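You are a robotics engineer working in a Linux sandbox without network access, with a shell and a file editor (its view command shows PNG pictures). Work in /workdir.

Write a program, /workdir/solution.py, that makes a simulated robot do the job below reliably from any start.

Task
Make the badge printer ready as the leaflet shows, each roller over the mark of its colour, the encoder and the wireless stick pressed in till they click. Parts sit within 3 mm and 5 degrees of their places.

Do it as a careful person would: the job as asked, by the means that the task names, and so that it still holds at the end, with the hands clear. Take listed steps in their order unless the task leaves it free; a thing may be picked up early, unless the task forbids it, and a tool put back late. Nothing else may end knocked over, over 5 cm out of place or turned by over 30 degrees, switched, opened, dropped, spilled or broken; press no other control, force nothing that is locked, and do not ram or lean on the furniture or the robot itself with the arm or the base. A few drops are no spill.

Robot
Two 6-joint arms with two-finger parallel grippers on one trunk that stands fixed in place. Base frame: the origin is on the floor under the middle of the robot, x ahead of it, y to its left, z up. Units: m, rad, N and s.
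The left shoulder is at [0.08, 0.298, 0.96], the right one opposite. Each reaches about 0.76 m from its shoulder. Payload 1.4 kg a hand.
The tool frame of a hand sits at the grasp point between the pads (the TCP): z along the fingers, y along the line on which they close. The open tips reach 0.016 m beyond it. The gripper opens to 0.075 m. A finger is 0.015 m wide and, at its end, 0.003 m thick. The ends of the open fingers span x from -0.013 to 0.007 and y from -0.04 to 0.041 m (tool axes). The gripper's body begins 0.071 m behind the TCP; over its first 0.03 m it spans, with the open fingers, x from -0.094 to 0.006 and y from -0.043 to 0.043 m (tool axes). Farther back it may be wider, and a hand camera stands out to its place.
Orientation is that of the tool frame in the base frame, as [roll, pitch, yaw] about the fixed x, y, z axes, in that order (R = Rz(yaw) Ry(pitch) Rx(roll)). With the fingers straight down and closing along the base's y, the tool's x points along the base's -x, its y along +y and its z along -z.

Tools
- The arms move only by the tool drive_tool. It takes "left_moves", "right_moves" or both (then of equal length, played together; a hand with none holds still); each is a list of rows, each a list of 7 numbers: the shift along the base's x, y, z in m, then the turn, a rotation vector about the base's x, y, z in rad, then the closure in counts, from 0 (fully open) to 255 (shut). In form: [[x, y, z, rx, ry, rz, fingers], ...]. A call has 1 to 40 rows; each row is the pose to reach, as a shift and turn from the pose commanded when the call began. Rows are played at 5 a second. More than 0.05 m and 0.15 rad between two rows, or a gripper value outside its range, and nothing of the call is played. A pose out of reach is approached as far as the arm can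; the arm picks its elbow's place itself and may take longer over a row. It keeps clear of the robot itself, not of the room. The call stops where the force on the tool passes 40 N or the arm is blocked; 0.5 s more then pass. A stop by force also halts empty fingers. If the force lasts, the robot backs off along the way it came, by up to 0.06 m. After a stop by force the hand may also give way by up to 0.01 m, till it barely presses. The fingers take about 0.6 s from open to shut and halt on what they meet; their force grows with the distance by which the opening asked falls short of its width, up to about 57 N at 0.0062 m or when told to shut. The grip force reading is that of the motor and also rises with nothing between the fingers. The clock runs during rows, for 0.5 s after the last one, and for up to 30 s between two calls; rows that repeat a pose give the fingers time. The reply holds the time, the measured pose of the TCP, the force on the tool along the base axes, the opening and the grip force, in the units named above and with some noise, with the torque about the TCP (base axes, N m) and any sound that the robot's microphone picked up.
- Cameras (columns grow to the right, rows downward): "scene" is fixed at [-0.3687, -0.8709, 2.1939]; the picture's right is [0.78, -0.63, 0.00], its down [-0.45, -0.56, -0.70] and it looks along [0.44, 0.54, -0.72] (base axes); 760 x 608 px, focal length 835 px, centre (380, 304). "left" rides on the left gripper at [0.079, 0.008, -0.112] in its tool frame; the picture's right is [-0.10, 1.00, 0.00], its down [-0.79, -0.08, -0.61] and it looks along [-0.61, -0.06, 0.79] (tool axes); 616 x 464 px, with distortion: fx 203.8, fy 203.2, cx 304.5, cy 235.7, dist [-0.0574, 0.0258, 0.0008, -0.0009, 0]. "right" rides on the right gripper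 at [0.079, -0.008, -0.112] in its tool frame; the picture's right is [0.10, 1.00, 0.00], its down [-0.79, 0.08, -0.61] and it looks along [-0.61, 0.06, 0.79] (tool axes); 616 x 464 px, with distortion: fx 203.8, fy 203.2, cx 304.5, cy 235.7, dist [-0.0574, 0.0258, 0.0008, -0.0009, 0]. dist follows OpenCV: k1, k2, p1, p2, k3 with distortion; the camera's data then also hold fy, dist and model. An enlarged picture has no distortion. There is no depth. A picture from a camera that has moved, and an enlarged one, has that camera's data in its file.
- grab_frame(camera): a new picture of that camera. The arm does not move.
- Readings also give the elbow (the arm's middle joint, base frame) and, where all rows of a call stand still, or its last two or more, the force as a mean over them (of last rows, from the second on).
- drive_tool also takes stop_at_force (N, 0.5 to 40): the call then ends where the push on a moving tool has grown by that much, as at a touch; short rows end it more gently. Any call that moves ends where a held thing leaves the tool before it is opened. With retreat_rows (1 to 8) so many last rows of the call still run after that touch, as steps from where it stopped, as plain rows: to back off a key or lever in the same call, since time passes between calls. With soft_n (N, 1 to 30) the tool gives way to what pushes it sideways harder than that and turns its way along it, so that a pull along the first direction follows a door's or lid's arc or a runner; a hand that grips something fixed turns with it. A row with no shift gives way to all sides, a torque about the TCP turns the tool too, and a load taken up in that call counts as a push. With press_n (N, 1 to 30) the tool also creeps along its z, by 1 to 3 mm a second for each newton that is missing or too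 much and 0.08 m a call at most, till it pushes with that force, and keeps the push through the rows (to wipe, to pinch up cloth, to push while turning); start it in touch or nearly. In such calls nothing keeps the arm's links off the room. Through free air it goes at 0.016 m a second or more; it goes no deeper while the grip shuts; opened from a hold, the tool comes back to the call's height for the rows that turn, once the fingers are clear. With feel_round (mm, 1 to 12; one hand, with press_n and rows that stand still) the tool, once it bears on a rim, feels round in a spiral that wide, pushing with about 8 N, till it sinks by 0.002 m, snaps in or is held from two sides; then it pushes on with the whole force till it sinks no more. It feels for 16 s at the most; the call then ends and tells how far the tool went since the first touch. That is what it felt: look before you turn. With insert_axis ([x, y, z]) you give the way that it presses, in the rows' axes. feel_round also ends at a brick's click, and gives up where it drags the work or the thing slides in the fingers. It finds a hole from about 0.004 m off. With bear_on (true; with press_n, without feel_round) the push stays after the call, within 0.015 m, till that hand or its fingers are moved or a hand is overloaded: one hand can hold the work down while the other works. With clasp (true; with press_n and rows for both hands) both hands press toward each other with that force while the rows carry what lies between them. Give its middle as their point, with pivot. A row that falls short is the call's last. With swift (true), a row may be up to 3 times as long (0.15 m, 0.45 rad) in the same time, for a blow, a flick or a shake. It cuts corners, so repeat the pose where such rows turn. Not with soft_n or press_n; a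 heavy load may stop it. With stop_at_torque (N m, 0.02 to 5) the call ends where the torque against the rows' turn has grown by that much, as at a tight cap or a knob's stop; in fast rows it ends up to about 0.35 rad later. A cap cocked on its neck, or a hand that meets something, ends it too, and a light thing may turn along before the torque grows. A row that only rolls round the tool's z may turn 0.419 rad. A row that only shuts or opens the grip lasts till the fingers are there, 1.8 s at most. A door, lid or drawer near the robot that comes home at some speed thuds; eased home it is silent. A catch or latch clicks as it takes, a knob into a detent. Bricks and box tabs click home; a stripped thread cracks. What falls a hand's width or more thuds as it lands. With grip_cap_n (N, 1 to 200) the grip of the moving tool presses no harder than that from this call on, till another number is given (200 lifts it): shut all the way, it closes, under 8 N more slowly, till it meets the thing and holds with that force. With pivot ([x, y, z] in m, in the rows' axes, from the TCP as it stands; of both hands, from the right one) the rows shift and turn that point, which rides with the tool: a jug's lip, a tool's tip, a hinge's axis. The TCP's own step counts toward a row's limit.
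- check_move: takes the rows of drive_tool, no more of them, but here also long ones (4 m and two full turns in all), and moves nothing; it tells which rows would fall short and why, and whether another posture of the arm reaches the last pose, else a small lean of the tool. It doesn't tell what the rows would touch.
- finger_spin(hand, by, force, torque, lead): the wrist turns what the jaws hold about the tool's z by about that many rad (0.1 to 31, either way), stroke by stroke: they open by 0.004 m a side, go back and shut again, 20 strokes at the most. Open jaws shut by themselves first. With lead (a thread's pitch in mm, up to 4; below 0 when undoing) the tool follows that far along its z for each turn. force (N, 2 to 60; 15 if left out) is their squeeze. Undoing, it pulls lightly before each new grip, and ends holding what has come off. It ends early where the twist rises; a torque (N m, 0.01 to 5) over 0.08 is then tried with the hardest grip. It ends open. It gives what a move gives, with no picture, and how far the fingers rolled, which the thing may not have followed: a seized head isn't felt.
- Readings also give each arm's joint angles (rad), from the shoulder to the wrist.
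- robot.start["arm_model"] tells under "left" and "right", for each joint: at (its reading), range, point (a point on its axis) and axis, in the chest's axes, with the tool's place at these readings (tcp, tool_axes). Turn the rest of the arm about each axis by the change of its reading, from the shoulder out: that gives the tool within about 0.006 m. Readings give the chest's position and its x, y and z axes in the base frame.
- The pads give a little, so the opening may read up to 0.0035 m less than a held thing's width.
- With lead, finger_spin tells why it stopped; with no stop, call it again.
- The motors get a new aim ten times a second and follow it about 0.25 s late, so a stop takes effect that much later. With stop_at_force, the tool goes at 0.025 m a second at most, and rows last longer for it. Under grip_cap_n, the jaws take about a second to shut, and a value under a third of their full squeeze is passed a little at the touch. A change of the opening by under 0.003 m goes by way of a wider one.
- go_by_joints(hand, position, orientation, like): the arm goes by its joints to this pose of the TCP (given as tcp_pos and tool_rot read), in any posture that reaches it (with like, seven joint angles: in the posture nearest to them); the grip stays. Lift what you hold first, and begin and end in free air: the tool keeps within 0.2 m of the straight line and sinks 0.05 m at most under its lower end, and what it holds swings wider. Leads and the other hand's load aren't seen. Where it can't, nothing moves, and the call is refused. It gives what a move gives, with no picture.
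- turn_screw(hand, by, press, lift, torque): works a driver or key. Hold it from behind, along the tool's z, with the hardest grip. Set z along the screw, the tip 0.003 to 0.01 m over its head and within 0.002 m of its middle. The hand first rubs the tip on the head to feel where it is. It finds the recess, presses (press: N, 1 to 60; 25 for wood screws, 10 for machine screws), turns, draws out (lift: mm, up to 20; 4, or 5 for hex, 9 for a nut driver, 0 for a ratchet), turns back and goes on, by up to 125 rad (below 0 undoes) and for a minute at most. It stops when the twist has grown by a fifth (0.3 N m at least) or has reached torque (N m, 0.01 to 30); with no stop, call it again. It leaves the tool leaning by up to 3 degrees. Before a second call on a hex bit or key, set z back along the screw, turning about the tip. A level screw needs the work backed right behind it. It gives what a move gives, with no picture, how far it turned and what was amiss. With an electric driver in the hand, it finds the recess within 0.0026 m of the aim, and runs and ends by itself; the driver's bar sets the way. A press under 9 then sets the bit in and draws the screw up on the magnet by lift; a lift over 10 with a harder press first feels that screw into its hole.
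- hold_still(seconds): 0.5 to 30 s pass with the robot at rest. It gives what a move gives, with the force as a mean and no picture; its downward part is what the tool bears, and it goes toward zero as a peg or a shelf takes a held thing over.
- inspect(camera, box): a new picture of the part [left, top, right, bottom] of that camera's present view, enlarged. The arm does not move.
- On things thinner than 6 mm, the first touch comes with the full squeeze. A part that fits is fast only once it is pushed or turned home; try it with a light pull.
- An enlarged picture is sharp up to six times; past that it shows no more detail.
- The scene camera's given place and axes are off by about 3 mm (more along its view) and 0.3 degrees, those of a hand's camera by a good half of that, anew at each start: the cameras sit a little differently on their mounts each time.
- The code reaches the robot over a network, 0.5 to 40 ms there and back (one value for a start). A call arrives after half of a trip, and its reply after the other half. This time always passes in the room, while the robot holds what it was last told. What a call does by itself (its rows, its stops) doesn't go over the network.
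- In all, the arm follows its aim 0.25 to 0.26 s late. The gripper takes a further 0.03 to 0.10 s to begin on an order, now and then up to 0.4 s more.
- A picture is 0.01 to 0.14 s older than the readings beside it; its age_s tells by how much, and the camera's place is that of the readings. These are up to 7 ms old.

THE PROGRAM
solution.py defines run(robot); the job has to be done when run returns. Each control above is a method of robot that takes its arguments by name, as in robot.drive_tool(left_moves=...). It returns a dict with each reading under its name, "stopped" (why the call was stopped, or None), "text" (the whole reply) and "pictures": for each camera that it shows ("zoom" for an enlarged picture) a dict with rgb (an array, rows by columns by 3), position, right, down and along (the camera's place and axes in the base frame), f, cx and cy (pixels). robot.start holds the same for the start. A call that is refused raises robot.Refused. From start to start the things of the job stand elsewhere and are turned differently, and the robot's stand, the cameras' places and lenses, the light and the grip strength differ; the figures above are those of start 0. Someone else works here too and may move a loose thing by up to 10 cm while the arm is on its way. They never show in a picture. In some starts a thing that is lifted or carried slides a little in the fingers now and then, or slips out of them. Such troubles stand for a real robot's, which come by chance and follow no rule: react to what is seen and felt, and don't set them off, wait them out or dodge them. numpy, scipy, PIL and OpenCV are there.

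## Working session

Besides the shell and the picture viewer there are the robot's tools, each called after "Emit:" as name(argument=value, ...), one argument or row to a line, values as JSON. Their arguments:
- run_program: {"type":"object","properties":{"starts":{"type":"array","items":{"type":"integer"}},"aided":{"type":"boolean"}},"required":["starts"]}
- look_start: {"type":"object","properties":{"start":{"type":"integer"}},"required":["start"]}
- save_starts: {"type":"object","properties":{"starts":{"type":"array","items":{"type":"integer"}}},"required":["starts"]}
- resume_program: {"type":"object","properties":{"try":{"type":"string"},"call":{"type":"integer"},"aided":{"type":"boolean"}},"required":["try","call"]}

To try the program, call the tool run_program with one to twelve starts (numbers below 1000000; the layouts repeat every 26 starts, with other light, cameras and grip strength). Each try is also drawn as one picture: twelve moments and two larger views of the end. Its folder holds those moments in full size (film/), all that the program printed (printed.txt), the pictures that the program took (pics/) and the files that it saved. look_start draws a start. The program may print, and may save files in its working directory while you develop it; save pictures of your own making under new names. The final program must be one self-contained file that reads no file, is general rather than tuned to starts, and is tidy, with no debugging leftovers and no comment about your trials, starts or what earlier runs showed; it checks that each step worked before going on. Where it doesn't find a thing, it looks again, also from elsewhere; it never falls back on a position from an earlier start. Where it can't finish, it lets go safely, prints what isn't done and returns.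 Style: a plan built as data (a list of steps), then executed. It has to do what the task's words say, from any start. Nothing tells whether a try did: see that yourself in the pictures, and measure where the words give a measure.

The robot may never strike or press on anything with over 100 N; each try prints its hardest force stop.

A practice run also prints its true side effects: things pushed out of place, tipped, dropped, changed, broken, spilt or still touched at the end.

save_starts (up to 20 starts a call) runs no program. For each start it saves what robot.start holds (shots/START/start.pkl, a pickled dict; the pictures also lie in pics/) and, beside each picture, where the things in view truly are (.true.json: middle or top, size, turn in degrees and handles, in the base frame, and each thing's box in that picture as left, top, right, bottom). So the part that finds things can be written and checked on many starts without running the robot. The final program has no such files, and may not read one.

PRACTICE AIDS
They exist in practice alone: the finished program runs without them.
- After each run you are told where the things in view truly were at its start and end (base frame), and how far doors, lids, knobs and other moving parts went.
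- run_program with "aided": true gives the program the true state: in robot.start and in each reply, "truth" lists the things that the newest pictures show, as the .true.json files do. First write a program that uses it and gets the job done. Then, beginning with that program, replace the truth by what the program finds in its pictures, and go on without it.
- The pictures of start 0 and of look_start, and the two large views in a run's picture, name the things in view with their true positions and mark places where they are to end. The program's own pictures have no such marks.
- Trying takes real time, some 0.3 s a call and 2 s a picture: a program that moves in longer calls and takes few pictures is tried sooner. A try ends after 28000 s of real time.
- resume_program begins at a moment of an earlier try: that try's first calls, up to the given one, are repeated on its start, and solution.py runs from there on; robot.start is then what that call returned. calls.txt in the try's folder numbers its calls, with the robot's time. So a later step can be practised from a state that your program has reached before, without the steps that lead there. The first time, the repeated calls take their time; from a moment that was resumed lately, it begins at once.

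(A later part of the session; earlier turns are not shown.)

```bash
cd /workdir/dev; cat src/e_motion.py
```

```text
# ---------------------------------------------------------------- what is known, and how well

JITTER = spread(0.15, 0.08)


class Belief:
    """The doubts about the arms' errors and about the things' poses, as one covariance."""

    def __init__(self):
        self.covariance, self.slots = np.zeros((0, 0)), {}

    def renew(self, member, covariance):
        """Gives a member a doubt of its own, unrelated to the others."""
        if member not in self.slots:
            size = len(self.covariance)
            self.slots[member] = np.arange(size, size + len(covariance))
            self.covariance = np.pad(self.covariance, (0, len(covariance)))
        self.fade(member, 0.0, covariance)

    def fade(self, member, keep, covariance):
        """Keeps a share of a member's last unknowns, and adds new doubt to them."""
        slots = self.slots[member][-len(covariance):]
        self.covariance[slots] *= np.reshape(keep, (-1, 1))
        self.covariance[:, slots] *= keep
        self.covariance[np.ix_(slots, slots)] += covariance

    def tie(self, thing, carrier):
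        """Adds to a thing's doubt that of the thing which carries it."""
        mixing = np.eye(len(self.covariance))
        mixing[np.ix_(self.slots[thing], self.slots[carrier])] = adjoint(inv(thing.pose) @ carrier.pose)
        self.covariance = mixing @ self.covariance @ mixing.T

    def effects(self, arm, pose, thing=None):
        """How the unknowns move a pose, or the thing at it, in its own axes, as an arm's camera sees it."""
        rows = np.zeros((6, len(self.covariance)))
        rows[:, self.slots[arm]] = -adjoint(inv(pose)) @ arm.effects()
        if thing:
            rows[:, self.slots[thing]] = np.eye(6)
        return rows

    def doubt(self, arm, pose, thing=None):
        rows = self.effects(arm, pose, thing)
        return rows @ self.covariance @ rows.T + JITTER

    def learn(self, arm, thing, fit):
        """Takes in a fit that began from the present pose and doubt of a thing."""
        doubt = self.doubt(arm, thing.pose, thing)
        gain = self.covariance @ self.effects(arm, thing.pose, thing).T @ inv(doubt)
        self.covariance -= gain @ (doubt - inv(inv(doubt) + fit.information)) @ gain.T
        self.covariance = (self.covariance + self.covariance.T) / 2
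        seen, noise = inv(arm.tool) @ fit.pose, JITTER @ inv(doubt) @ offset(thing.pose, fit.pose)
        for rest in (0, noise):
            step = gain @ (offset(thing.pose, arm.tool @ seen) - rest)
            for member, slots in self.slots.items():
                member.correct(step[slots])


# ---------------------------------------------------------------- moving an arm

# Each joint sticks until its aim leads by some angle, and its link has some play against its motor.
STICKING = np.array([0.48, 1.55, 0.95, 0.75, 0.85, 0.9]) * DEG
PLAY = np.array([0.13, 0.06, 0.06, 0.07, 0.12, 0.08]) * DEG
SCATTER = np.array([0.1, 0.2, 0.22, 0.16, 0.14, 0.16]) * DEG
LEAST_STEP = 0.1 * DEG
STIFFNESS = np.array([80.0, 80, 80, 11, 11, 11])
FOLDED = np.array([50, 0, 100, 68, 0, 0]) * DEG
LEAST_BEND, LEANS = 16 * DEG, np.arange(0, 30, 0.25) * DEG
LEFT_OVER = spread(0.9, 0.22)
GRIP_FORCE = 30
LIFT = 0.035


def directions(steps):
    """The way that each joint goes in each step; a run too short to be made counts as standing still."""
    runs = np.cumsum(np.diff(steps >= 0, axis=0, prepend=True), axis=0)
    totals = np.array([np.bincount(run, step)[run] for run, step in zip(runs.T, steps.T)]).T
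    return np.sign(totals) * (np.abs(totals) > LEAST_STEP)


class Trouble(Exception):
    """Something did not come off, but may be tried again."""


class Lost(Trouble):
    """A part is neither in the hand nor where it should be."""


class Stuck(Exception):
    """There is no way to go on."""


class Arm:
    """An arm with its camera. Joint angles are those of the links, short of their constant errors."""

    def __init__(self, robot, name, belief):
        self.robot, self.name, self.side, self.belief = robot, name, SIDES[name], belief
        self.shoulder = frame(SHOULDER * (1, self.side, 1))
        self.aim = self.reading(robot.start)
        self.motors = postures(self.side, self.aim)
        self.lens, self.grey = robot.start["pictures"][name], None
        self.mount = inv(self.aim) @ camera_pose(self.lens)
        self.sticking, self.sag = STICKING.copy(), np.zeros(6)
        self.gap = self.opening = self.grip = FULL_GAP
        self.held = self.hold = self.first_hold = self.hold_doubt = self.lack = None
        self.heard, self.angles, self.adrift = "", robot.start[name + "_joint angles"], False
        # Six errors each: the shoulder's pose, the joints' zeros, what is left at the tool, the links' play.
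        self.errors = np.zeros(24)
        belief.renew(self, np.diag(np.r_[np.diag(spread(4, 0.5)), np.full(6, 2 * DEG) ** 2, np.diag(LEFT_OVER), PLAY ** 2]))
        self.correct(0)

    def call(self, control, **arguments):
        try:
            return getattr(self.robot, control)(**arguments)
        except self.robot.Refused as refusal:
            raise Trouble(f"{control} was refused: {refusal}") from refusal

    def reading(self, reply):
        return frame(reply[self.name + "_tcp_pos"], from_angles(reply[self.name + "_tool_rot"]))

    def correct(self, step):
        self.errors += step
        self.root = self.shoulder @ nudge(self.errors[:6]) @ inv(self.shoulder)
        self.joints = self.motors + self.errors[18:]
        self.tool = self.frames(self.joints)[-1]
        if self.held:
            self.held.pose = self.tool @ self.hold

    def frames(self, joints):
        frames = [self.root @ pose for pose in links(self.side, joints + self.errors[6:12])]
        return frames[:6] + [frames[6] @ nudge(self.errors[12:18])]

    def joints_for(self, tools):
        return postures(self.side, inv(self.root) @ tools @ inv(nudge(self.errors[12:18]))) - self.errors[6:12]

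    def effects(self):
        frames = self.frames(self.joints)
        return np.c_[adjoint(self.shoulder), twists(frames), adjoint(frames[-1]), twists(frames)]

    def take_in(self, reply, brisk=False):
        """Follows the readings. The further the arm has gone, the less is known about its small errors."""
        motors = postures(self.side, self.reading(reply))
        keep = np.repeat([np.exp(-norm(motors - self.motors) / (60 * DEG)), 0.0 if brisk else 0.65], 6)
        self.errors[12:] *= keep
        self.belief.fade(self, keep, np.diag((1 - keep ** 2) * np.r_[np.diag(LEFT_OVER), PLAY ** 2]))
        self.motors, self.gap = motors, max(reply[self.name + "_finger_gap"], 0.0)
        self.heard, self.angles = self.heard + reply["text"], reply[self.name + "_joint angles"]
        self.correct(0)

    # -- seeing

    def body(self):
        return [(fingers(round(self.gap / MM)), self.tool), (HAND_BODY, self.tool)]

    def picture(self, box):
        picture = self.call("inspect", camera=self.name, box=[int(v) for v in box])["pictures"]["zoom"]
        return View(picture, self.tool @ self.mount, self.grey)

    def picture_of(self, points, margin=12):
        """An enlarged picture that holds some points."""
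        local = carry(inv(self.tool @ self.mount), points)
        slopes = local[:, :2] / np.maximum(local[:, 2:], 0.03)
        pixels = slopes * self.lens["f"] + (self.lens["cx"], self.lens["cy"])
        size = np.array(self.lens["rgb"].shape[1::-1])
        low, high = np.clip([pixels.min(0) - margin, pixels.max(0) + margin], 0.1 * size, 0.9 * size)
        half = max(np.max((high - low) / size), 0.18) * size / 2
        middle = np.clip((low + high) / 2, half, size - half)
        return self.picture([*(middle - half), *(middle + half)])

    def find_fingers(self):
        """Finds out how the camera sits on the hand."""
        shape = fingers(round(self.gap / MM))
        view = self.picture_of(carry(self.tool, shape.corners[shape.corners[:, 2] > -0.02]), 25)
        fit = align([view], shape, self.tool, 2 * spread(1.7, 0.05), [(HAND_BODY, self.tool)])
        if fit.quality > 0.25:
            self.mount = inv(fit.pose) @ self.tool @ self.mount

    # -- keeping clear

    def room(self, joints, gap, obstacles, load=None, least=0.0):
        """For some postures, the share of their wanted room that the hand, its load and the forearm have."""
        frames, balls = self.frames(joints), hand_balls(round(gap / MM))
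        if load is not None:
            balls = np.r_[balls, np.c_[load, np.zeros((len(load), 2))]]
        forearm = np.array([(0, 0, FOREARM * share, 0.036, 0.015) for share in (0.4, 0.6, 0.8, 1)])
        points = np.concatenate([carry_each(frames[6], balls[:, :3]), carry_each(frames[2], forearm[:, :3])], -2)
        balls = np.r_[balls, forearm]
        return room(points, balls[:, 3], np.maximum(balls[:, 4], least), obstacles)

    def reach(self, tool):
        """The posture for a pose of the tool, which leans outward if that is needed to keep the elbow bent."""
        place, joints = tool[:3, 3], self.joints_for(tool)
        if joints[2] < LEAST_BEND:
            axis = unit(np.cross(self.shoulder[:3, 3] - place, tool[:3, :3] @ TOOL_OFFSET))
            leaning = self.joints_for(np.array([frame(place, turn(lean * axis) @ tool[:3, :3]) for lean in LEANS]))
            joints = leaning[np.argmax(np.minimum(leaning[:, 2], LEAST_BEND))]
        return np.clip(joints, JOINT_LOW + 2.5 * DEG, JOINT_HIGH - 2.5 * DEG)

    def line(self, start, end):
        """Postures along a straight line of the tool."""
        way = np.r_[end[:3, 3] - start[:3, 3], unturn(end[:3, :3] @ start[:3, :3].T)]
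        shares = np.linspace(0, 1, int(norm(way[:3]) / 0.005) + 2)
        return np.array([self.reach(frame(start[:3, 3] + s * way[:3], turn(s * way[3:]) @ start[:3, :3])) for s in shares])

    def travel(self, goal, obstacles):
        """Goes up, across and down to a pose of the tool, no higher than it takes to keep clear."""
        if self.adrift:
            self.find_aim()
        load = carry(self.hold, self.held.outline) if self.held else None
        gap = max(self.gap, self.opening)
        points = np.r_[hand_balls(round(gap / MM))[:, :3], np.zeros((0, 3)) if load is None else load]
        routes = []
        for level, fold in [(z, 0) for z in np.arange(0.77, 0.94, 0.02)] + [(z, f) for f in (0.3, 0.6, 1) for z in (0.86, 0.92)]:
            up, down = (self.line(pose, shifted(pose, UP * max(level - carry(pose, points)[:, 2].min(), 0)))
                        for pose in (self.tool, goal))
            stops = np.array([up[-1], up[-1], down[-1], down[-1]])
            stops[1:3, 1:5] += fold * (FOLDED[1:5] - stops[1:3, 1:5])
            across = np.concatenate([np.linspace(a, b, int(norm(b - a) / 0.04) + 2) for a, b in zip(stops, stops[1:])])
            routes.append((self.room(across, gap, obstacles, load, 0.025).min(), np.r_[up, across, down[::-1]]))
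            if routes[-1][0] >= 1:
                break
        share, route = max(routes, key=lambda option: option[0])
        if share < 0.1:
            raise Trouble("there is no free way")
        self.follow(route, 0.028)
        self.adapt()

    def fold(self, obstacles):
        folded = FOLDED * (self.side, 1, 1, 1, 1, 1)
        if norm(self.joints - folded) > 0.1:
            self.travel(self.frames(folded)[-1], obstacles)

    # -- driving

    def go_to(self, pose):
        """Goes through free air to a pose as the readings give it."""
        self.call("go_by_joints", hand=self.name, position=pose[:3, 3].tolist(), orientation=to_angles(pose),
                  like=list(self.angles))
        self.aim, self.adrift = pose, False
        self.take_in(self.call("hold_still", seconds=0.8), brisk=True)

    def find_aim(self):
        """A stop leaves the motors' aim unknown; this sets it anew, a little higher up."""
        self.follow(self.line(self.tool, shifted(self.tool, UP * LIFT)), 0.008)
        with suppress(Trouble):
            self.go_to(self.aim)

    def drive(self, aims, brisk=False, **options):
        """Plays aims for the motors, in as many rows and calls as that takes."""
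        poses = [self.aim]
        for pose in links(self.side, np.array(aims))[-1]:
            start, way = poses[-1], offset(poses[-1], pose)
            count = int(max(norm(way[:3]) / 0.045, norm(way[3:]) / 0.12)) + 1
            poses += [start @ nudge(way * k / count) for k in range(1, count)] + [pose]
        closure = int(round(255 * (1 - self.opening / FULL_GAP)))
        poses = poses[1:]
        while poses:
            rows = np.array([[*(pose[:3, 3] - self.aim[:3, 3]), *unturn(pose[:3, :3] @ self.aim[:3, :3].T)] for pose in poses[:40]])
            rows = rows[np.maximum.accumulate(norm(rows[:, 3:], axis=1)) < 2.0]
            reply = self.call("drive_tool", **{self.name + "_moves": [row + [closure] for row in rows.tolist()]}, **options)
            self.aim, poses = poses[len(rows) - 1], poses[len(rows):]
            if reply["stopped"]:
                self.aim, self.adrift, poses, brisk = self.reading(reply), True, [], True
            self.take_in(reply, brisk)
        if self.held and (self.gap < 0.5 * self.grip or "left the tool" in reply["text"]):
            raise Lost("it slipped out of the fingers")
        if reply["stopped"]:
            raise Trouble(reply["stopped"])

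    def bearing(self, joints, force):
        """The lead of the aim with which the hand's load, or else its pads, can push with some force."""
        frames = self.frames(joints)
        point = carry(frames[-1] @ self.hold, self.held.shape.middle) if self.held else carry(frames[-1], PAD)
        return twists(frames).T @ np.r_[force, np.cross(point, force)] / STIFFNESS

    def follow(self, route, pace, push=None, urge=0.0):
        """Goes along postures at some metres a row, leading each joint by its friction, and relaxes there.

        It may push with some force at the end. Tells by how much each joint fell short."""
        places = links(self.side, route)[-1][:, :3, 3]
        lengths = np.maximum(norm(np.diff(places, axis=0), axis=1), 0.25 * norm(np.diff(route, axis=0), axis=1))
        marks = np.r_[0, np.cumsum(lengths + 1e-9)]
        count = int(marks[-1] / pace + 2 + 2 * (marks[-1] > 2 * pace))
        speeds = np.minimum(np.minimum(np.arange(1, count + 1) / 2, np.arange(count, 0, -1) ** 1.5 / 6), 1)
        path = np.array([np.interp(np.cumsum(speeds) / speeds.sum() * marks[-1], marks, joint) for joint in route.T]).T
        ways = directions(np.diff(path, axis=0, prepend=[self.joints]))
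        motors, aims = self.motors, []
        for joints, way in zip(path, ways):
            motors = np.where(way, joints - self.errors[18:], motors)
            reach = norm((links(self.side, joints)[-1] - self.shoulder)[:2, 3])
            rest = motors + self.sag - (0, 0.6 * DEG * reach, 0, 0, 0, 0)
            if self.held:
                rest = rest + self.bearing(joints, UP * self.held.weight)
            aims.append(rest + way * (self.sticking * (1, 0.3 + 1.72 * reach, 1, 1, 1, 1) + urge))
        aims += aims[-1:] * 2
        if push is not None:
            aims += [aims[-1] + share * self.bearing(path[-1], push) for share in (0.3, 0.6, 0.85, 1, 1, 1, 0.5)]
        self.drive(aims + [rest], pace > 0.015)
        short = np.clip((motors - self.motors) * ways[-1], -0.6 * DEG, 0.6 * DEG)
        self.lack = (short + urge * np.abs(ways[-1]), ways[-1], pace < 0.015)
        return short

    def adapt(self):
        """Learns friction and sag from the last move, which met nothing."""
        needed, way, slow = self.lack
        self.sag = np.clip(self.sag + 0.2 * needed * way, -0.6 * DEG, 0.6 * DEG)
        self.sticking = np.clip(self.sticking + 0.15 * needed * slow, 0.6 * STICKING, 1.6 * STICKING)

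    def glide(self, goal):
        self.follow(self.line(self.tool, goal), 0.008)
        self.adapt()

    def drag(self, goal, force):
        """Glides to a pose while the fingertips push with some force."""
        sag, self.sag = self.sag, self.sag + self.bearing(self.joints, force)
        try:
            self.follow(self.line(self.tool, goal), 0.004)
        finally:
            self.sag = sag

    def motions(self, focus):
        """How each joint moves a frame on the tool, in that frame's axes."""
        return adjoint(inv(self.tool @ focus)) @ twists(self.frames(self.joints))

    def settle(self, goal, focus, measure, tries=4):
        """Brings a frame on the tool near a pose, by some measure of the miss, moving as few joints as will do."""
        urge = np.zeros(6)
        for _ in range(tries):
            miss, effects = measure @ offset(self.tool @ focus, goal), measure @ self.motions(focus)
            options = []
            for chosen in product((0, 1), repeat=6):
                used = effects * chosen
                step = np.linalg.solve(used.T @ used + np.eye(6) / (4 * DEG) ** 2, used.T @ miss)
                if np.all(np.abs(step[np.flatnonzero(chosen)]) > LEAST_STEP):
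                    options.append((np.sum((miss - used @ step) ** 2) + np.sum((used * SCATTER) ** 2), step))
            step = min(options, key=lambda option: option[0])[1]
            if norm(miss) < 1 or not step.any():
                break
            urge += 0.35 * self.follow(np.array([self.joints, self.joints + step]), 0.005, urge=urge)
            self.adapt()

    def set_fingers(self, opening):
        self.opening = opening
        self.drive([postures(self.side, self.aim)] * (3 if opening else 7), grip_cap_n=GRIP_FORCE)
```

```bash
cd /workdir/dev; cat src/f_plan.py src/f_shove.py
```

```text
# ---------------------------------------------------------------- choosing grasps

HALF_TURN = spin(2, np.pi)
DETOUR, AWKWARD = 2.5, 4.0
PICK_SPARES, PLACE_SPARES = (0.018, 0.012, 0.008), (0.009, 0.005, 0.003)
HAND_CORNERS = np.array([(-96, 43, -62), (-96, -43, -62), (100, 20, -112), (100, -20, -112), (0, 0, 16)]) * MM


def awkwardness(arm, tools, lift):
    """The cost of the arm's postures at some poses of the tool, and of lifting it from there."""
    steep, camera_low = -tools[..., 2, 2], -tools[..., 2, 0]
    fair = (steep > -0.1) & (np.min(tools[..., 2, :3] @ HAND_CORNERS.T, -1) + tools[..., 2, 3] > TABLE)
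    cost = np.where(fair, 1.5 * (1 - steep) + np.clip(camera_low - 0.5, 0, None), np.inf)
    cost[fair] += np.maximum(*(strain(arm.joints_for(frame(UP * height) @ tools[fair])) for height in (0, lift)))
    return cost


def jaws(tools, skin):
    """Where the fingers of some tools would meet the skin of a part, along their y."""
    local = carry_each(inv(tools).astype(np.float32), skin) / MM
    x, y, z = np.moveaxis(local, -1, 0)
    between = (z < FINGER[-1, 0] - 1) & (x < FINGER[-1, 2]) & (x > np.interp(z, FINGER[:, 0], FINGER[:, 1])) & (np.abs(y) < 38)
    return np.array([np.where(between, side * y, -99).max(1) for side in (1, -1)]) * MM


class Grasps:
    """Ways to grip a part, and their costs. Of each there is the tool's pose in the part's axes and the width
    between the pads, first as they meet it and then once it has turned flat against them."""

    def __init__(self, rows):
        self.met, self.met_widths, self.held, self.held_widths, self.costs = (np.array(column) for column in zip(*rows))

    @classmethod
    def of(cls, part, arms=()):
        """The grasps that meet a part's faces squarely, and slewed or banked ones that suit some arms where it is."""
        tilts = spin(1, np.arange(-90, 91, 5) * DEG) @ np.diag([-1.0, 1, -1, 1]) @ frame(-PAD)
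        rows = []
        for point, axis, width, cost, skews in part.holds:
            squares = frame(point) @ spin(2, np.array([0, np.pi]) + (1 - axis) * np.pi / 2)[:, None]
            held = (squares @ tilts).reshape(-1, 4, 4)
            rows += [(tool, width, tool, width, cost) for tool in held]
            if arms and skews:
                slews, banks = np.transpose(skews)[..., None, None]
                met = (squares @ spin(2, slews * DEG) @ spin(0, banks * DEG) @ tilts).reshape(-1, 4, 4)
                costs = np.repeat(cost + 0.8 + np.abs(slews) / 20 + np.abs(banks) / 8, len(held))
                totals = costs + np.min([awkwardness(arm, part.pose @ met, LIFT) for arm in arms], 0)
                chosen = np.argsort(totals)[:min(np.isfinite(totals).sum(), 600)]
                rows += [(met[k] @ frame((0, (a - b) / 2, 0)), max(round(a + b, 3), width) + 0.001, held[k % len(held)], width, costs[k])
                         for k, a, b in zip(chosen, *jaws(met[chosen], part.shape.skin(point, 0.05)))
                         if 0.8 * width < a + b < FULL_GAP - 0.007]
        return cls(rows)


class Station:
    """A pose at which an arm takes or leaves a part, and what each grasp costs there; at a seat, how far the part falls."""

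    def __init__(self, arm, part, grasps, pose, obstacles, taking, cost=0.0, drop=None):
        self.arm, self.grasps, self.pose, self.obstacles, self.drop = arm, grasps, pose, obstacles, drop
        if taking:
            self.tools, self.widths, self.spares, self.own = pose @ grasps.met, grasps.met_widths, PICK_SPARES, [(part.shape, pose)]
        else:
            self.tools, self.widths, self.spares, self.own = pose @ grasps.held, grasps.held_widths, PLACE_SPARES, []
        self.costs = cost + awkwardness(arm, self.tools, LIFT if drop is None else part.guide + 0.012 - drop)
        self.gaps = np.zeros(len(self.costs))

    def examine(self, chosen):
        """Adds the cost of crowding to some grasps, and settles how wide their fingers open."""
        chosen = chosen[(self.gaps[chosen] == 0) & np.isfinite(self.costs[chosen])]
        for width in set(self.widths[chosen]):
            some = chosen[self.widths[chosen] == width]
            gaps, joints = np.minimum(width + np.array(self.spares), FULL_GAP), self.arm.joints_for(self.tools[some])
            shares = np.minimum([self.arm.room(joints, gap, self.obstacles + self.own) for gap in gaps],
                                self.arm.room(joints, width, self.obstacles))
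            tried = np.where(shares > 0.25, 4 * (1 - shares) ** 2, np.inf) + 0.15 * np.arange(len(gaps))[:, None]
            self.costs[some] += tried.min(0)
            self.gaps[some] = gaps[tried.argmin(0)]


class Move:
    """One carrying of a part between two stations, with the grasp that suits both best."""

    def __init__(self, source, target, bound=np.inf):
        self.source, self.target, self.arm, grasps = source, target, source.arm, source.grasps
        while True:
            costs = grasps.costs + source.costs + target.costs
            order = np.argsort(costs)[:20]
            best, self.cost = order[0], costs[order[0]]
            if self.cost >= bound:
                self.cost = np.inf
                break
            if source.gaps[best] and target.gaps[best]:
                break
            order = order[costs[order] < bound]
            source.examine(order)
            target.examine(order[np.isfinite(source.costs[order])])
        self.met, self.held, self.gap = grasps.met[best], grasps.held[best], source.gaps[best]
        self.met_width, self.held_width = grasps.met_widths[best], grasps.held_widths[best]


def best_move(sources, targets, bound=np.inf):
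    best = None
    for source in sources:
        for target in targets:
            if target.arm is source.arm:
                move = Move(source, target, bound)
                if move.cost < bound:
                    best, bound = move, move.cost
    return best


def seat_stations(arms, part, grasps, obstacles):
    """The part at its seat, either way round, or a little above to be let fall into it."""
    return [Station(arm, part, grasps, shifted(part.seat() @ flip, UP * drop), obstacles, False, 0.3 * rank, drop)
            for rank, drop in enumerate(part.drops) for arm in arms for flip in (np.eye(4), HALF_TURN)]


def is_free(part, poses, things, ground, caution=1.0):
    """Whether a part at some poses on the table, all in one stance, is clear of the other things and among them."""
    low, high = part.shape.low, part.shape.high
    outline = np.array(list(product(*(np.linspace(a, b, int((b - a) / 0.02) + 2) for a, b in zip(low, high)))))
    heights = carry(poses[0], outline)[:, 2]
    outlines = carry_each(poses, outline[heights < heights.min() + MM]) + UP * 1.002
    blocks = [(thing.block, shifted(thing.pose, UP)) for thing in things if thing is not part]
    edge = cv2.convexHull(ground.astype(np.float32))[:, 0]
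    inward = unit((np.roll(edge, -1, 0) - edge) @ [[0, 1], [-1, 0]])
    among = np.all(outlines.mean(1)[:, :2] @ inward.T - np.sum(edge * inward, 1) > 0.6 * caution * norm(high[:2]), 1)
    return among & (room(outlines, 0.0, 0.018 * caution, blocks) >= 1)


def free_spots(part, things, ground):
    """Poses among some points known to be on the table where a part can be set down."""
    places = list(product(*(np.arange(low, high, 0.025) for low, high in zip(ground.min(0), ground.max(0)))))
    found = []
    for stance in part.stances:
        height = TABLE - carry(stance, part.shape.corners)[:, 2].min()
        poses = np.array([frame((x, y, height)) for x, y in places])[:, None] @ spin(2, np.arange(16) * np.pi / 8) @ stance
        poses = poses.reshape(-1, 4, 4)
        found.append(poses[is_free(part, poses, things, ground)])
    return np.concatenate(found)


def plan_move(part, arms, things, ground):
    """The best move toward the seat: straight there, or to a spot on the table for a new grasp."""
    obstacles = [(thing.shape, thing.pose) for thing in things if thing is not part]
    best, bound = None, np.inf
    square = Grasps.of(part)
    for askew in (False, True):
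        grasps = Grasps.of(part, arms) if askew else square
        sources = [Station(arm, part, grasps, part.pose, obstacles, True) for arm in arms]
        best = best_move(sources, seat_stations(arms, part, grasps, obstacles), bound) or best
        bound = best.cost if best else np.inf
        if bound > DETOUR + 0.5:
            seats = seat_stations(arms, part, square, obstacles)
            best = detour(part, sources, seats, obstacles, free_spots(part, things, ground), bound) or best
        bound = best.cost if best else np.inf
        if bound < AWKWARD:
            break
    return best


def hope(stations, spots):
    """For each of some spots, the least cost that a move between it and one of the stations may have."""
    least, grasps = np.full(len(spots), np.inf), stations[0].grasps
    for arm in dict.fromkeys(station.arm for station in stations):
        own = [station for station in stations if station.arm is arm]
        for station in own:
            station.examine(np.argsort(grasps.costs + station.costs)[:1500])
        costs = grasps.costs + np.min([np.where(station.gaps, station.costs, np.inf) for station in own], 0)
        order = np.argsort(costs)[:np.isfinite(costs).sum()]
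        firsts = np.unique(np.round(grasps.held[order, :3, :3], 2) + 0.0, axis=0, return_index=True)[1]
        for k in order[np.sort(firsts)[:70]]:
            least = np.minimum(least, costs[k] + awkwardness(arm, spots @ grasps.held[k], LIFT))
    return least


def detour(part, sources, seats, obstacles, spots, bound):
    """The best move to one of some spots from which the part can go on to its seat; its cost is that of both."""
    extra = DETOUR + 0.5 * norm(spots[:, :3, 3] - part.pose[:3, 3], axis=1)
    hopes, best = extra + hope(seats, spots), None
    spots, extra, hopes = (column[hopes < bound] for column in (spots, extra, hopes))
    hopes += hope(sources, spots)
    for count, n in enumerate(np.argsort(hopes)[:400]):
        if hopes[n] >= bound - count / 200:
            break
        onward = best_move([Station(source.arm, part, seats[0].grasps, spots[n], obstacles, True)
                            for source in sources], seats, bound - extra[n])
        there = onward and best_move(sources, [Station(source.arm, part, source.grasps, spots[n], obstacles, False)
                                               for source in sources], bound - extra[n] - onward.cost)
        if there:
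            best = there
            best.cost = bound = extra[n] + there.cost + onward.cost
    return best


def plan_release(arm, things, ground, wanted, to_seat):
    """Where an arm can best leave a part as it holds it: at the seat if asked to, or else on the table near a pose.

    A part that has swung in the fingers may be set down on its edge, with the hand as it was when it took it."""
    part = arm.held
    present, first = (Grasps([(inv(hold), arm.gap) * 2 + (0.0,)]) for hold in (arm.hold, arm.first_hold))
    obstacles = [(thing.shape, thing.pose) for thing in things if thing is not part]

    def best(stations):
        for station in stations:
            station.examine(np.zeros(1, int))
        return min((station for station in stations if np.isfinite(station.costs[0])), key=lambda s: s.costs[0], default=None)

    def on_table(grasps):
        spots = free_spots(part, things, ground)
        costs = 10 * norm(spots[:, :2, 3] - wanted[:2, 3], axis=1) + 3 * norm(spots[:, :3, :3] - wanted[:3, :3], axis=(1, 2))
        order = np.argsort(costs + awkwardness(arm, spots @ grasps.held[0], LIFT))[:200]
        return best([Station(arm, part, grasps, spots[n], obstacles, False, costs[n]) for n in order])

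    return to_seat and best(seat_stations([arm], part, present, obstacles)) or on_table(present) or on_table(first)


# ---------------------------------------------------------------- shoving what no grasp reaches

STAND_OFF, TIPPING, EASY, HARD = 0.008, 0.7, 3.5, 12.0
FINGER_EDGES = np.array([(np.interp(z, FINGER[:, 0], FINGER[:, k]), side * np.interp(z, FINGER[:, 0], FINGER[:, 4]), z)
                         for z in range(-30, 17, 2) for k in (1, 2) for side in (1, -1)]) * MM
LEANINGS = np.array([hand_rotation(*np.radians(angles))
                     for angles in product(range(-45, 46, 15), range(0, 71, 5), range(-120, 121, 30))])


def can_take(part, pose, grasps, arms, obstacles, bound):
    """Whether a part can be taken at a pose for less than some cost."""
    for arm in arms:
        station = Station(arm, part, grasps, pose, obstacles, True)
        costs = grasps.costs + station.costs
        order = np.argsort(costs)[:np.sum(costs < bound)]
        for chosen in np.split(order, (20, 200)):
            station.examine(chosen)
            if np.any(grasps.costs[chosen] + station.costs[chosen] < bound):
                return True
    return False


class Shove:
    """A straight stroke of the shut fingers, in a part's axes. They press on its top or reach some depth down its side."""

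    def __init__(self, part, point, way, depth=0.0):
        self.point, self.way, self.depth = point, way, depth
        self.start = -unit(way) * STAND_OFF if depth else UP * 0.003
        self.poses = [np.eye(4)]
        for _ in range(6):
            step, lever = way @ self.poses[-1][:3, :3] / 6, point * (1, 1, 0) * bool(depth)
            twist = np.cross(lever, step) / (lever @ lever + norm(part.shape.high[:2]) ** 2)
            self.poses.append(self.poses[-1] @ nudge(np.r_[step - np.cross(twist, lever), twist]))
        self.poses = np.array(self.poses)

    @classmethod
    def of(cls, part):
        """Drags that do not tip a part, and pushes where its sides are high enough."""
        def height(point):
            return max(1 - part.shape.cast(point + UP, -UP[None])[0][0], 0)

        half, axes, found = part.shape.high[:2], np.eye(3), []
        for share, way in product((0, 0.4, -0.4), spin(2, np.arange(12) * np.pi / 6)[:, :3, 0]):
            point = axes[half.argmax()] * share * half.max()
            if np.all(np.abs(point + TIPPING * height(point) * way)[:2] < half):
                found += [cls(part, point + UP * height(point), length * way) for length in (0.03, 0.07)]
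        for axis, side, share in product((0, 1), (1, -1), (0, 0.7, -0.7)):
            point = axes[axis] * side * half[axis] + axes[1 - axis] * share * half[1 - axis]
            top = height(point * 0.98)
            if top > 0.015:
                found.append(cls(part, point + UP * 0.008, -side * axes[axis] * min(1.5 * half.max(), 0.04), top - 0.008))
        return found

    def best_tool(self, part, pose, arms, obstacles):
        """The cost, the arm and the pose of its tool, in the part's axes, that suit the stroke best."""
        at, before, way, options = carry(pose, self.point), pose[:3, :3] @ self.start, pose[:3, :3] @ self.way, []
        for arm in arms:
            outward = at - arm.shoulder[:3, 3]
            tools = np.tile(np.eye(4), (len(LEANINGS), 1, 1))
            tools[:, :3, :3] = turn(UP * np.arctan2(outward[1], outward[0])) @ LEANINGS
            points = carry_each(tools, FINGER_EDGES)
            lowest = points[..., 2].min(1)
            heights = points[..., 2] - lowest[:, None]
            lead = np.where(heights < self.depth, points @ unit(way), -1) if self.depth else -heights
            touching = lead > lead.max(1)[:, None] - MM
            tools[:, :3, 3] = at - np.c_[np.sum(points * touching[..., None], 1)[:, :2] / touching.sum(1)[:, None], lowest]
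            costs = np.maximum(*(awkwardness(arm, frame(shift) @ tools, LIFT) for shift in (before, way)))
            costs[tools[:, :3, 2] @ unit(way) < (-0.3 if self.depth else -1)] = np.inf
            shares = np.ones(len(tools))
            for shift, own in ((before, [(part.shape, pose)]), (way + UP * 0.003, []), (way / 2 + UP * 0.003, [])):
                fair = np.isfinite(costs) & (shares > 0.4)
                if fair.any():
                    joints = arm.joints_for(frame(shift) @ tools[fair])
                    shares[fair] = np.minimum(shares[fair], arm.room(joints, 0, obstacles + own))
            costs = np.where(shares > 0.4, costs + 6 * (1 - shares) ** 2, np.inf)
            options.append((costs.min(), arm, inv(pose) @ tools[costs.argmin()]))
        return min(options, key=lambda option: option[0])


def plan_shove(part, arms, things, ground, later):
    """The first of the fewest shoves that leave a part easy to take among the obstacles of a later time."""
    def strokes(poses, goals):
        turns = np.arcsin(np.minimum(np.abs(np.sum(poses[:, None, :3, 0] * goals[:, :3, 1], -1)), 1))
        return np.hypot(norm(poses[:, None, :3, 3] - goals[:, :3, 3], axis=-1) / 0.04, turns / 0.25).min(1)

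    def easy(pose):
        return can_take(part, pose, grasps, arms, later, EASY)

    grasps, shoves, spots = Grasps.of(part), Shove.of(part), free_spots(part, things, ground)
    spots = spots[(spots[:, 2, 2] > 0.9) & (spots[:, 0, 0] > -0.01)]
    goals = np.array(list(islice(filter(easy, spots[np.argsort(strokes(spots, part.pose[None]))[:800]]), 25)))
    if not len(goals) or not shoves:
        return None
    obstacles = [(thing.shape, thing.pose) for thing in things if thing is not part]
    paths, queue, steps, seen = np.array([shove.poses for shove in shoves]), [], [], set()

    def branch(pose, cost, first):
        ends = pose @ paths[:, -1]
        free = is_free(part, (pose @ paths[:, 2:]).reshape(-1, 4, 4), things, ground, 0.4).reshape(len(paths), -1).all(1)
        for k, rest in zip(np.flatnonzero(free), strokes(ends[free], goals)):
            heappush(queue, (cost + 2 * rest, len(steps)))
            steps.append((cost, pose, shoves[k], first))

    branch(part.pose, 0, None)
    for _ in range(3000):
        if not queue:
            break
        cost, pose, shove, first = steps[heappop(queue)[1]]
        end = pose @ shove.poses[-1]
        cell = tuple(np.round(np.r_[end[:2, 3] / 0.015, heading(end) / 0.12]))
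        if cell not in seen:
            effort, arm, tool = shove.best_tool(part, pose, arms, obstacles)
            if np.isfinite(effort):
                seen.add(cell)
                if easy(end):
                    return first or (shove, arm, tool)
                branch(end, cost + 1 + effort / 5, first or (shove, arm, tool))
    return None
```

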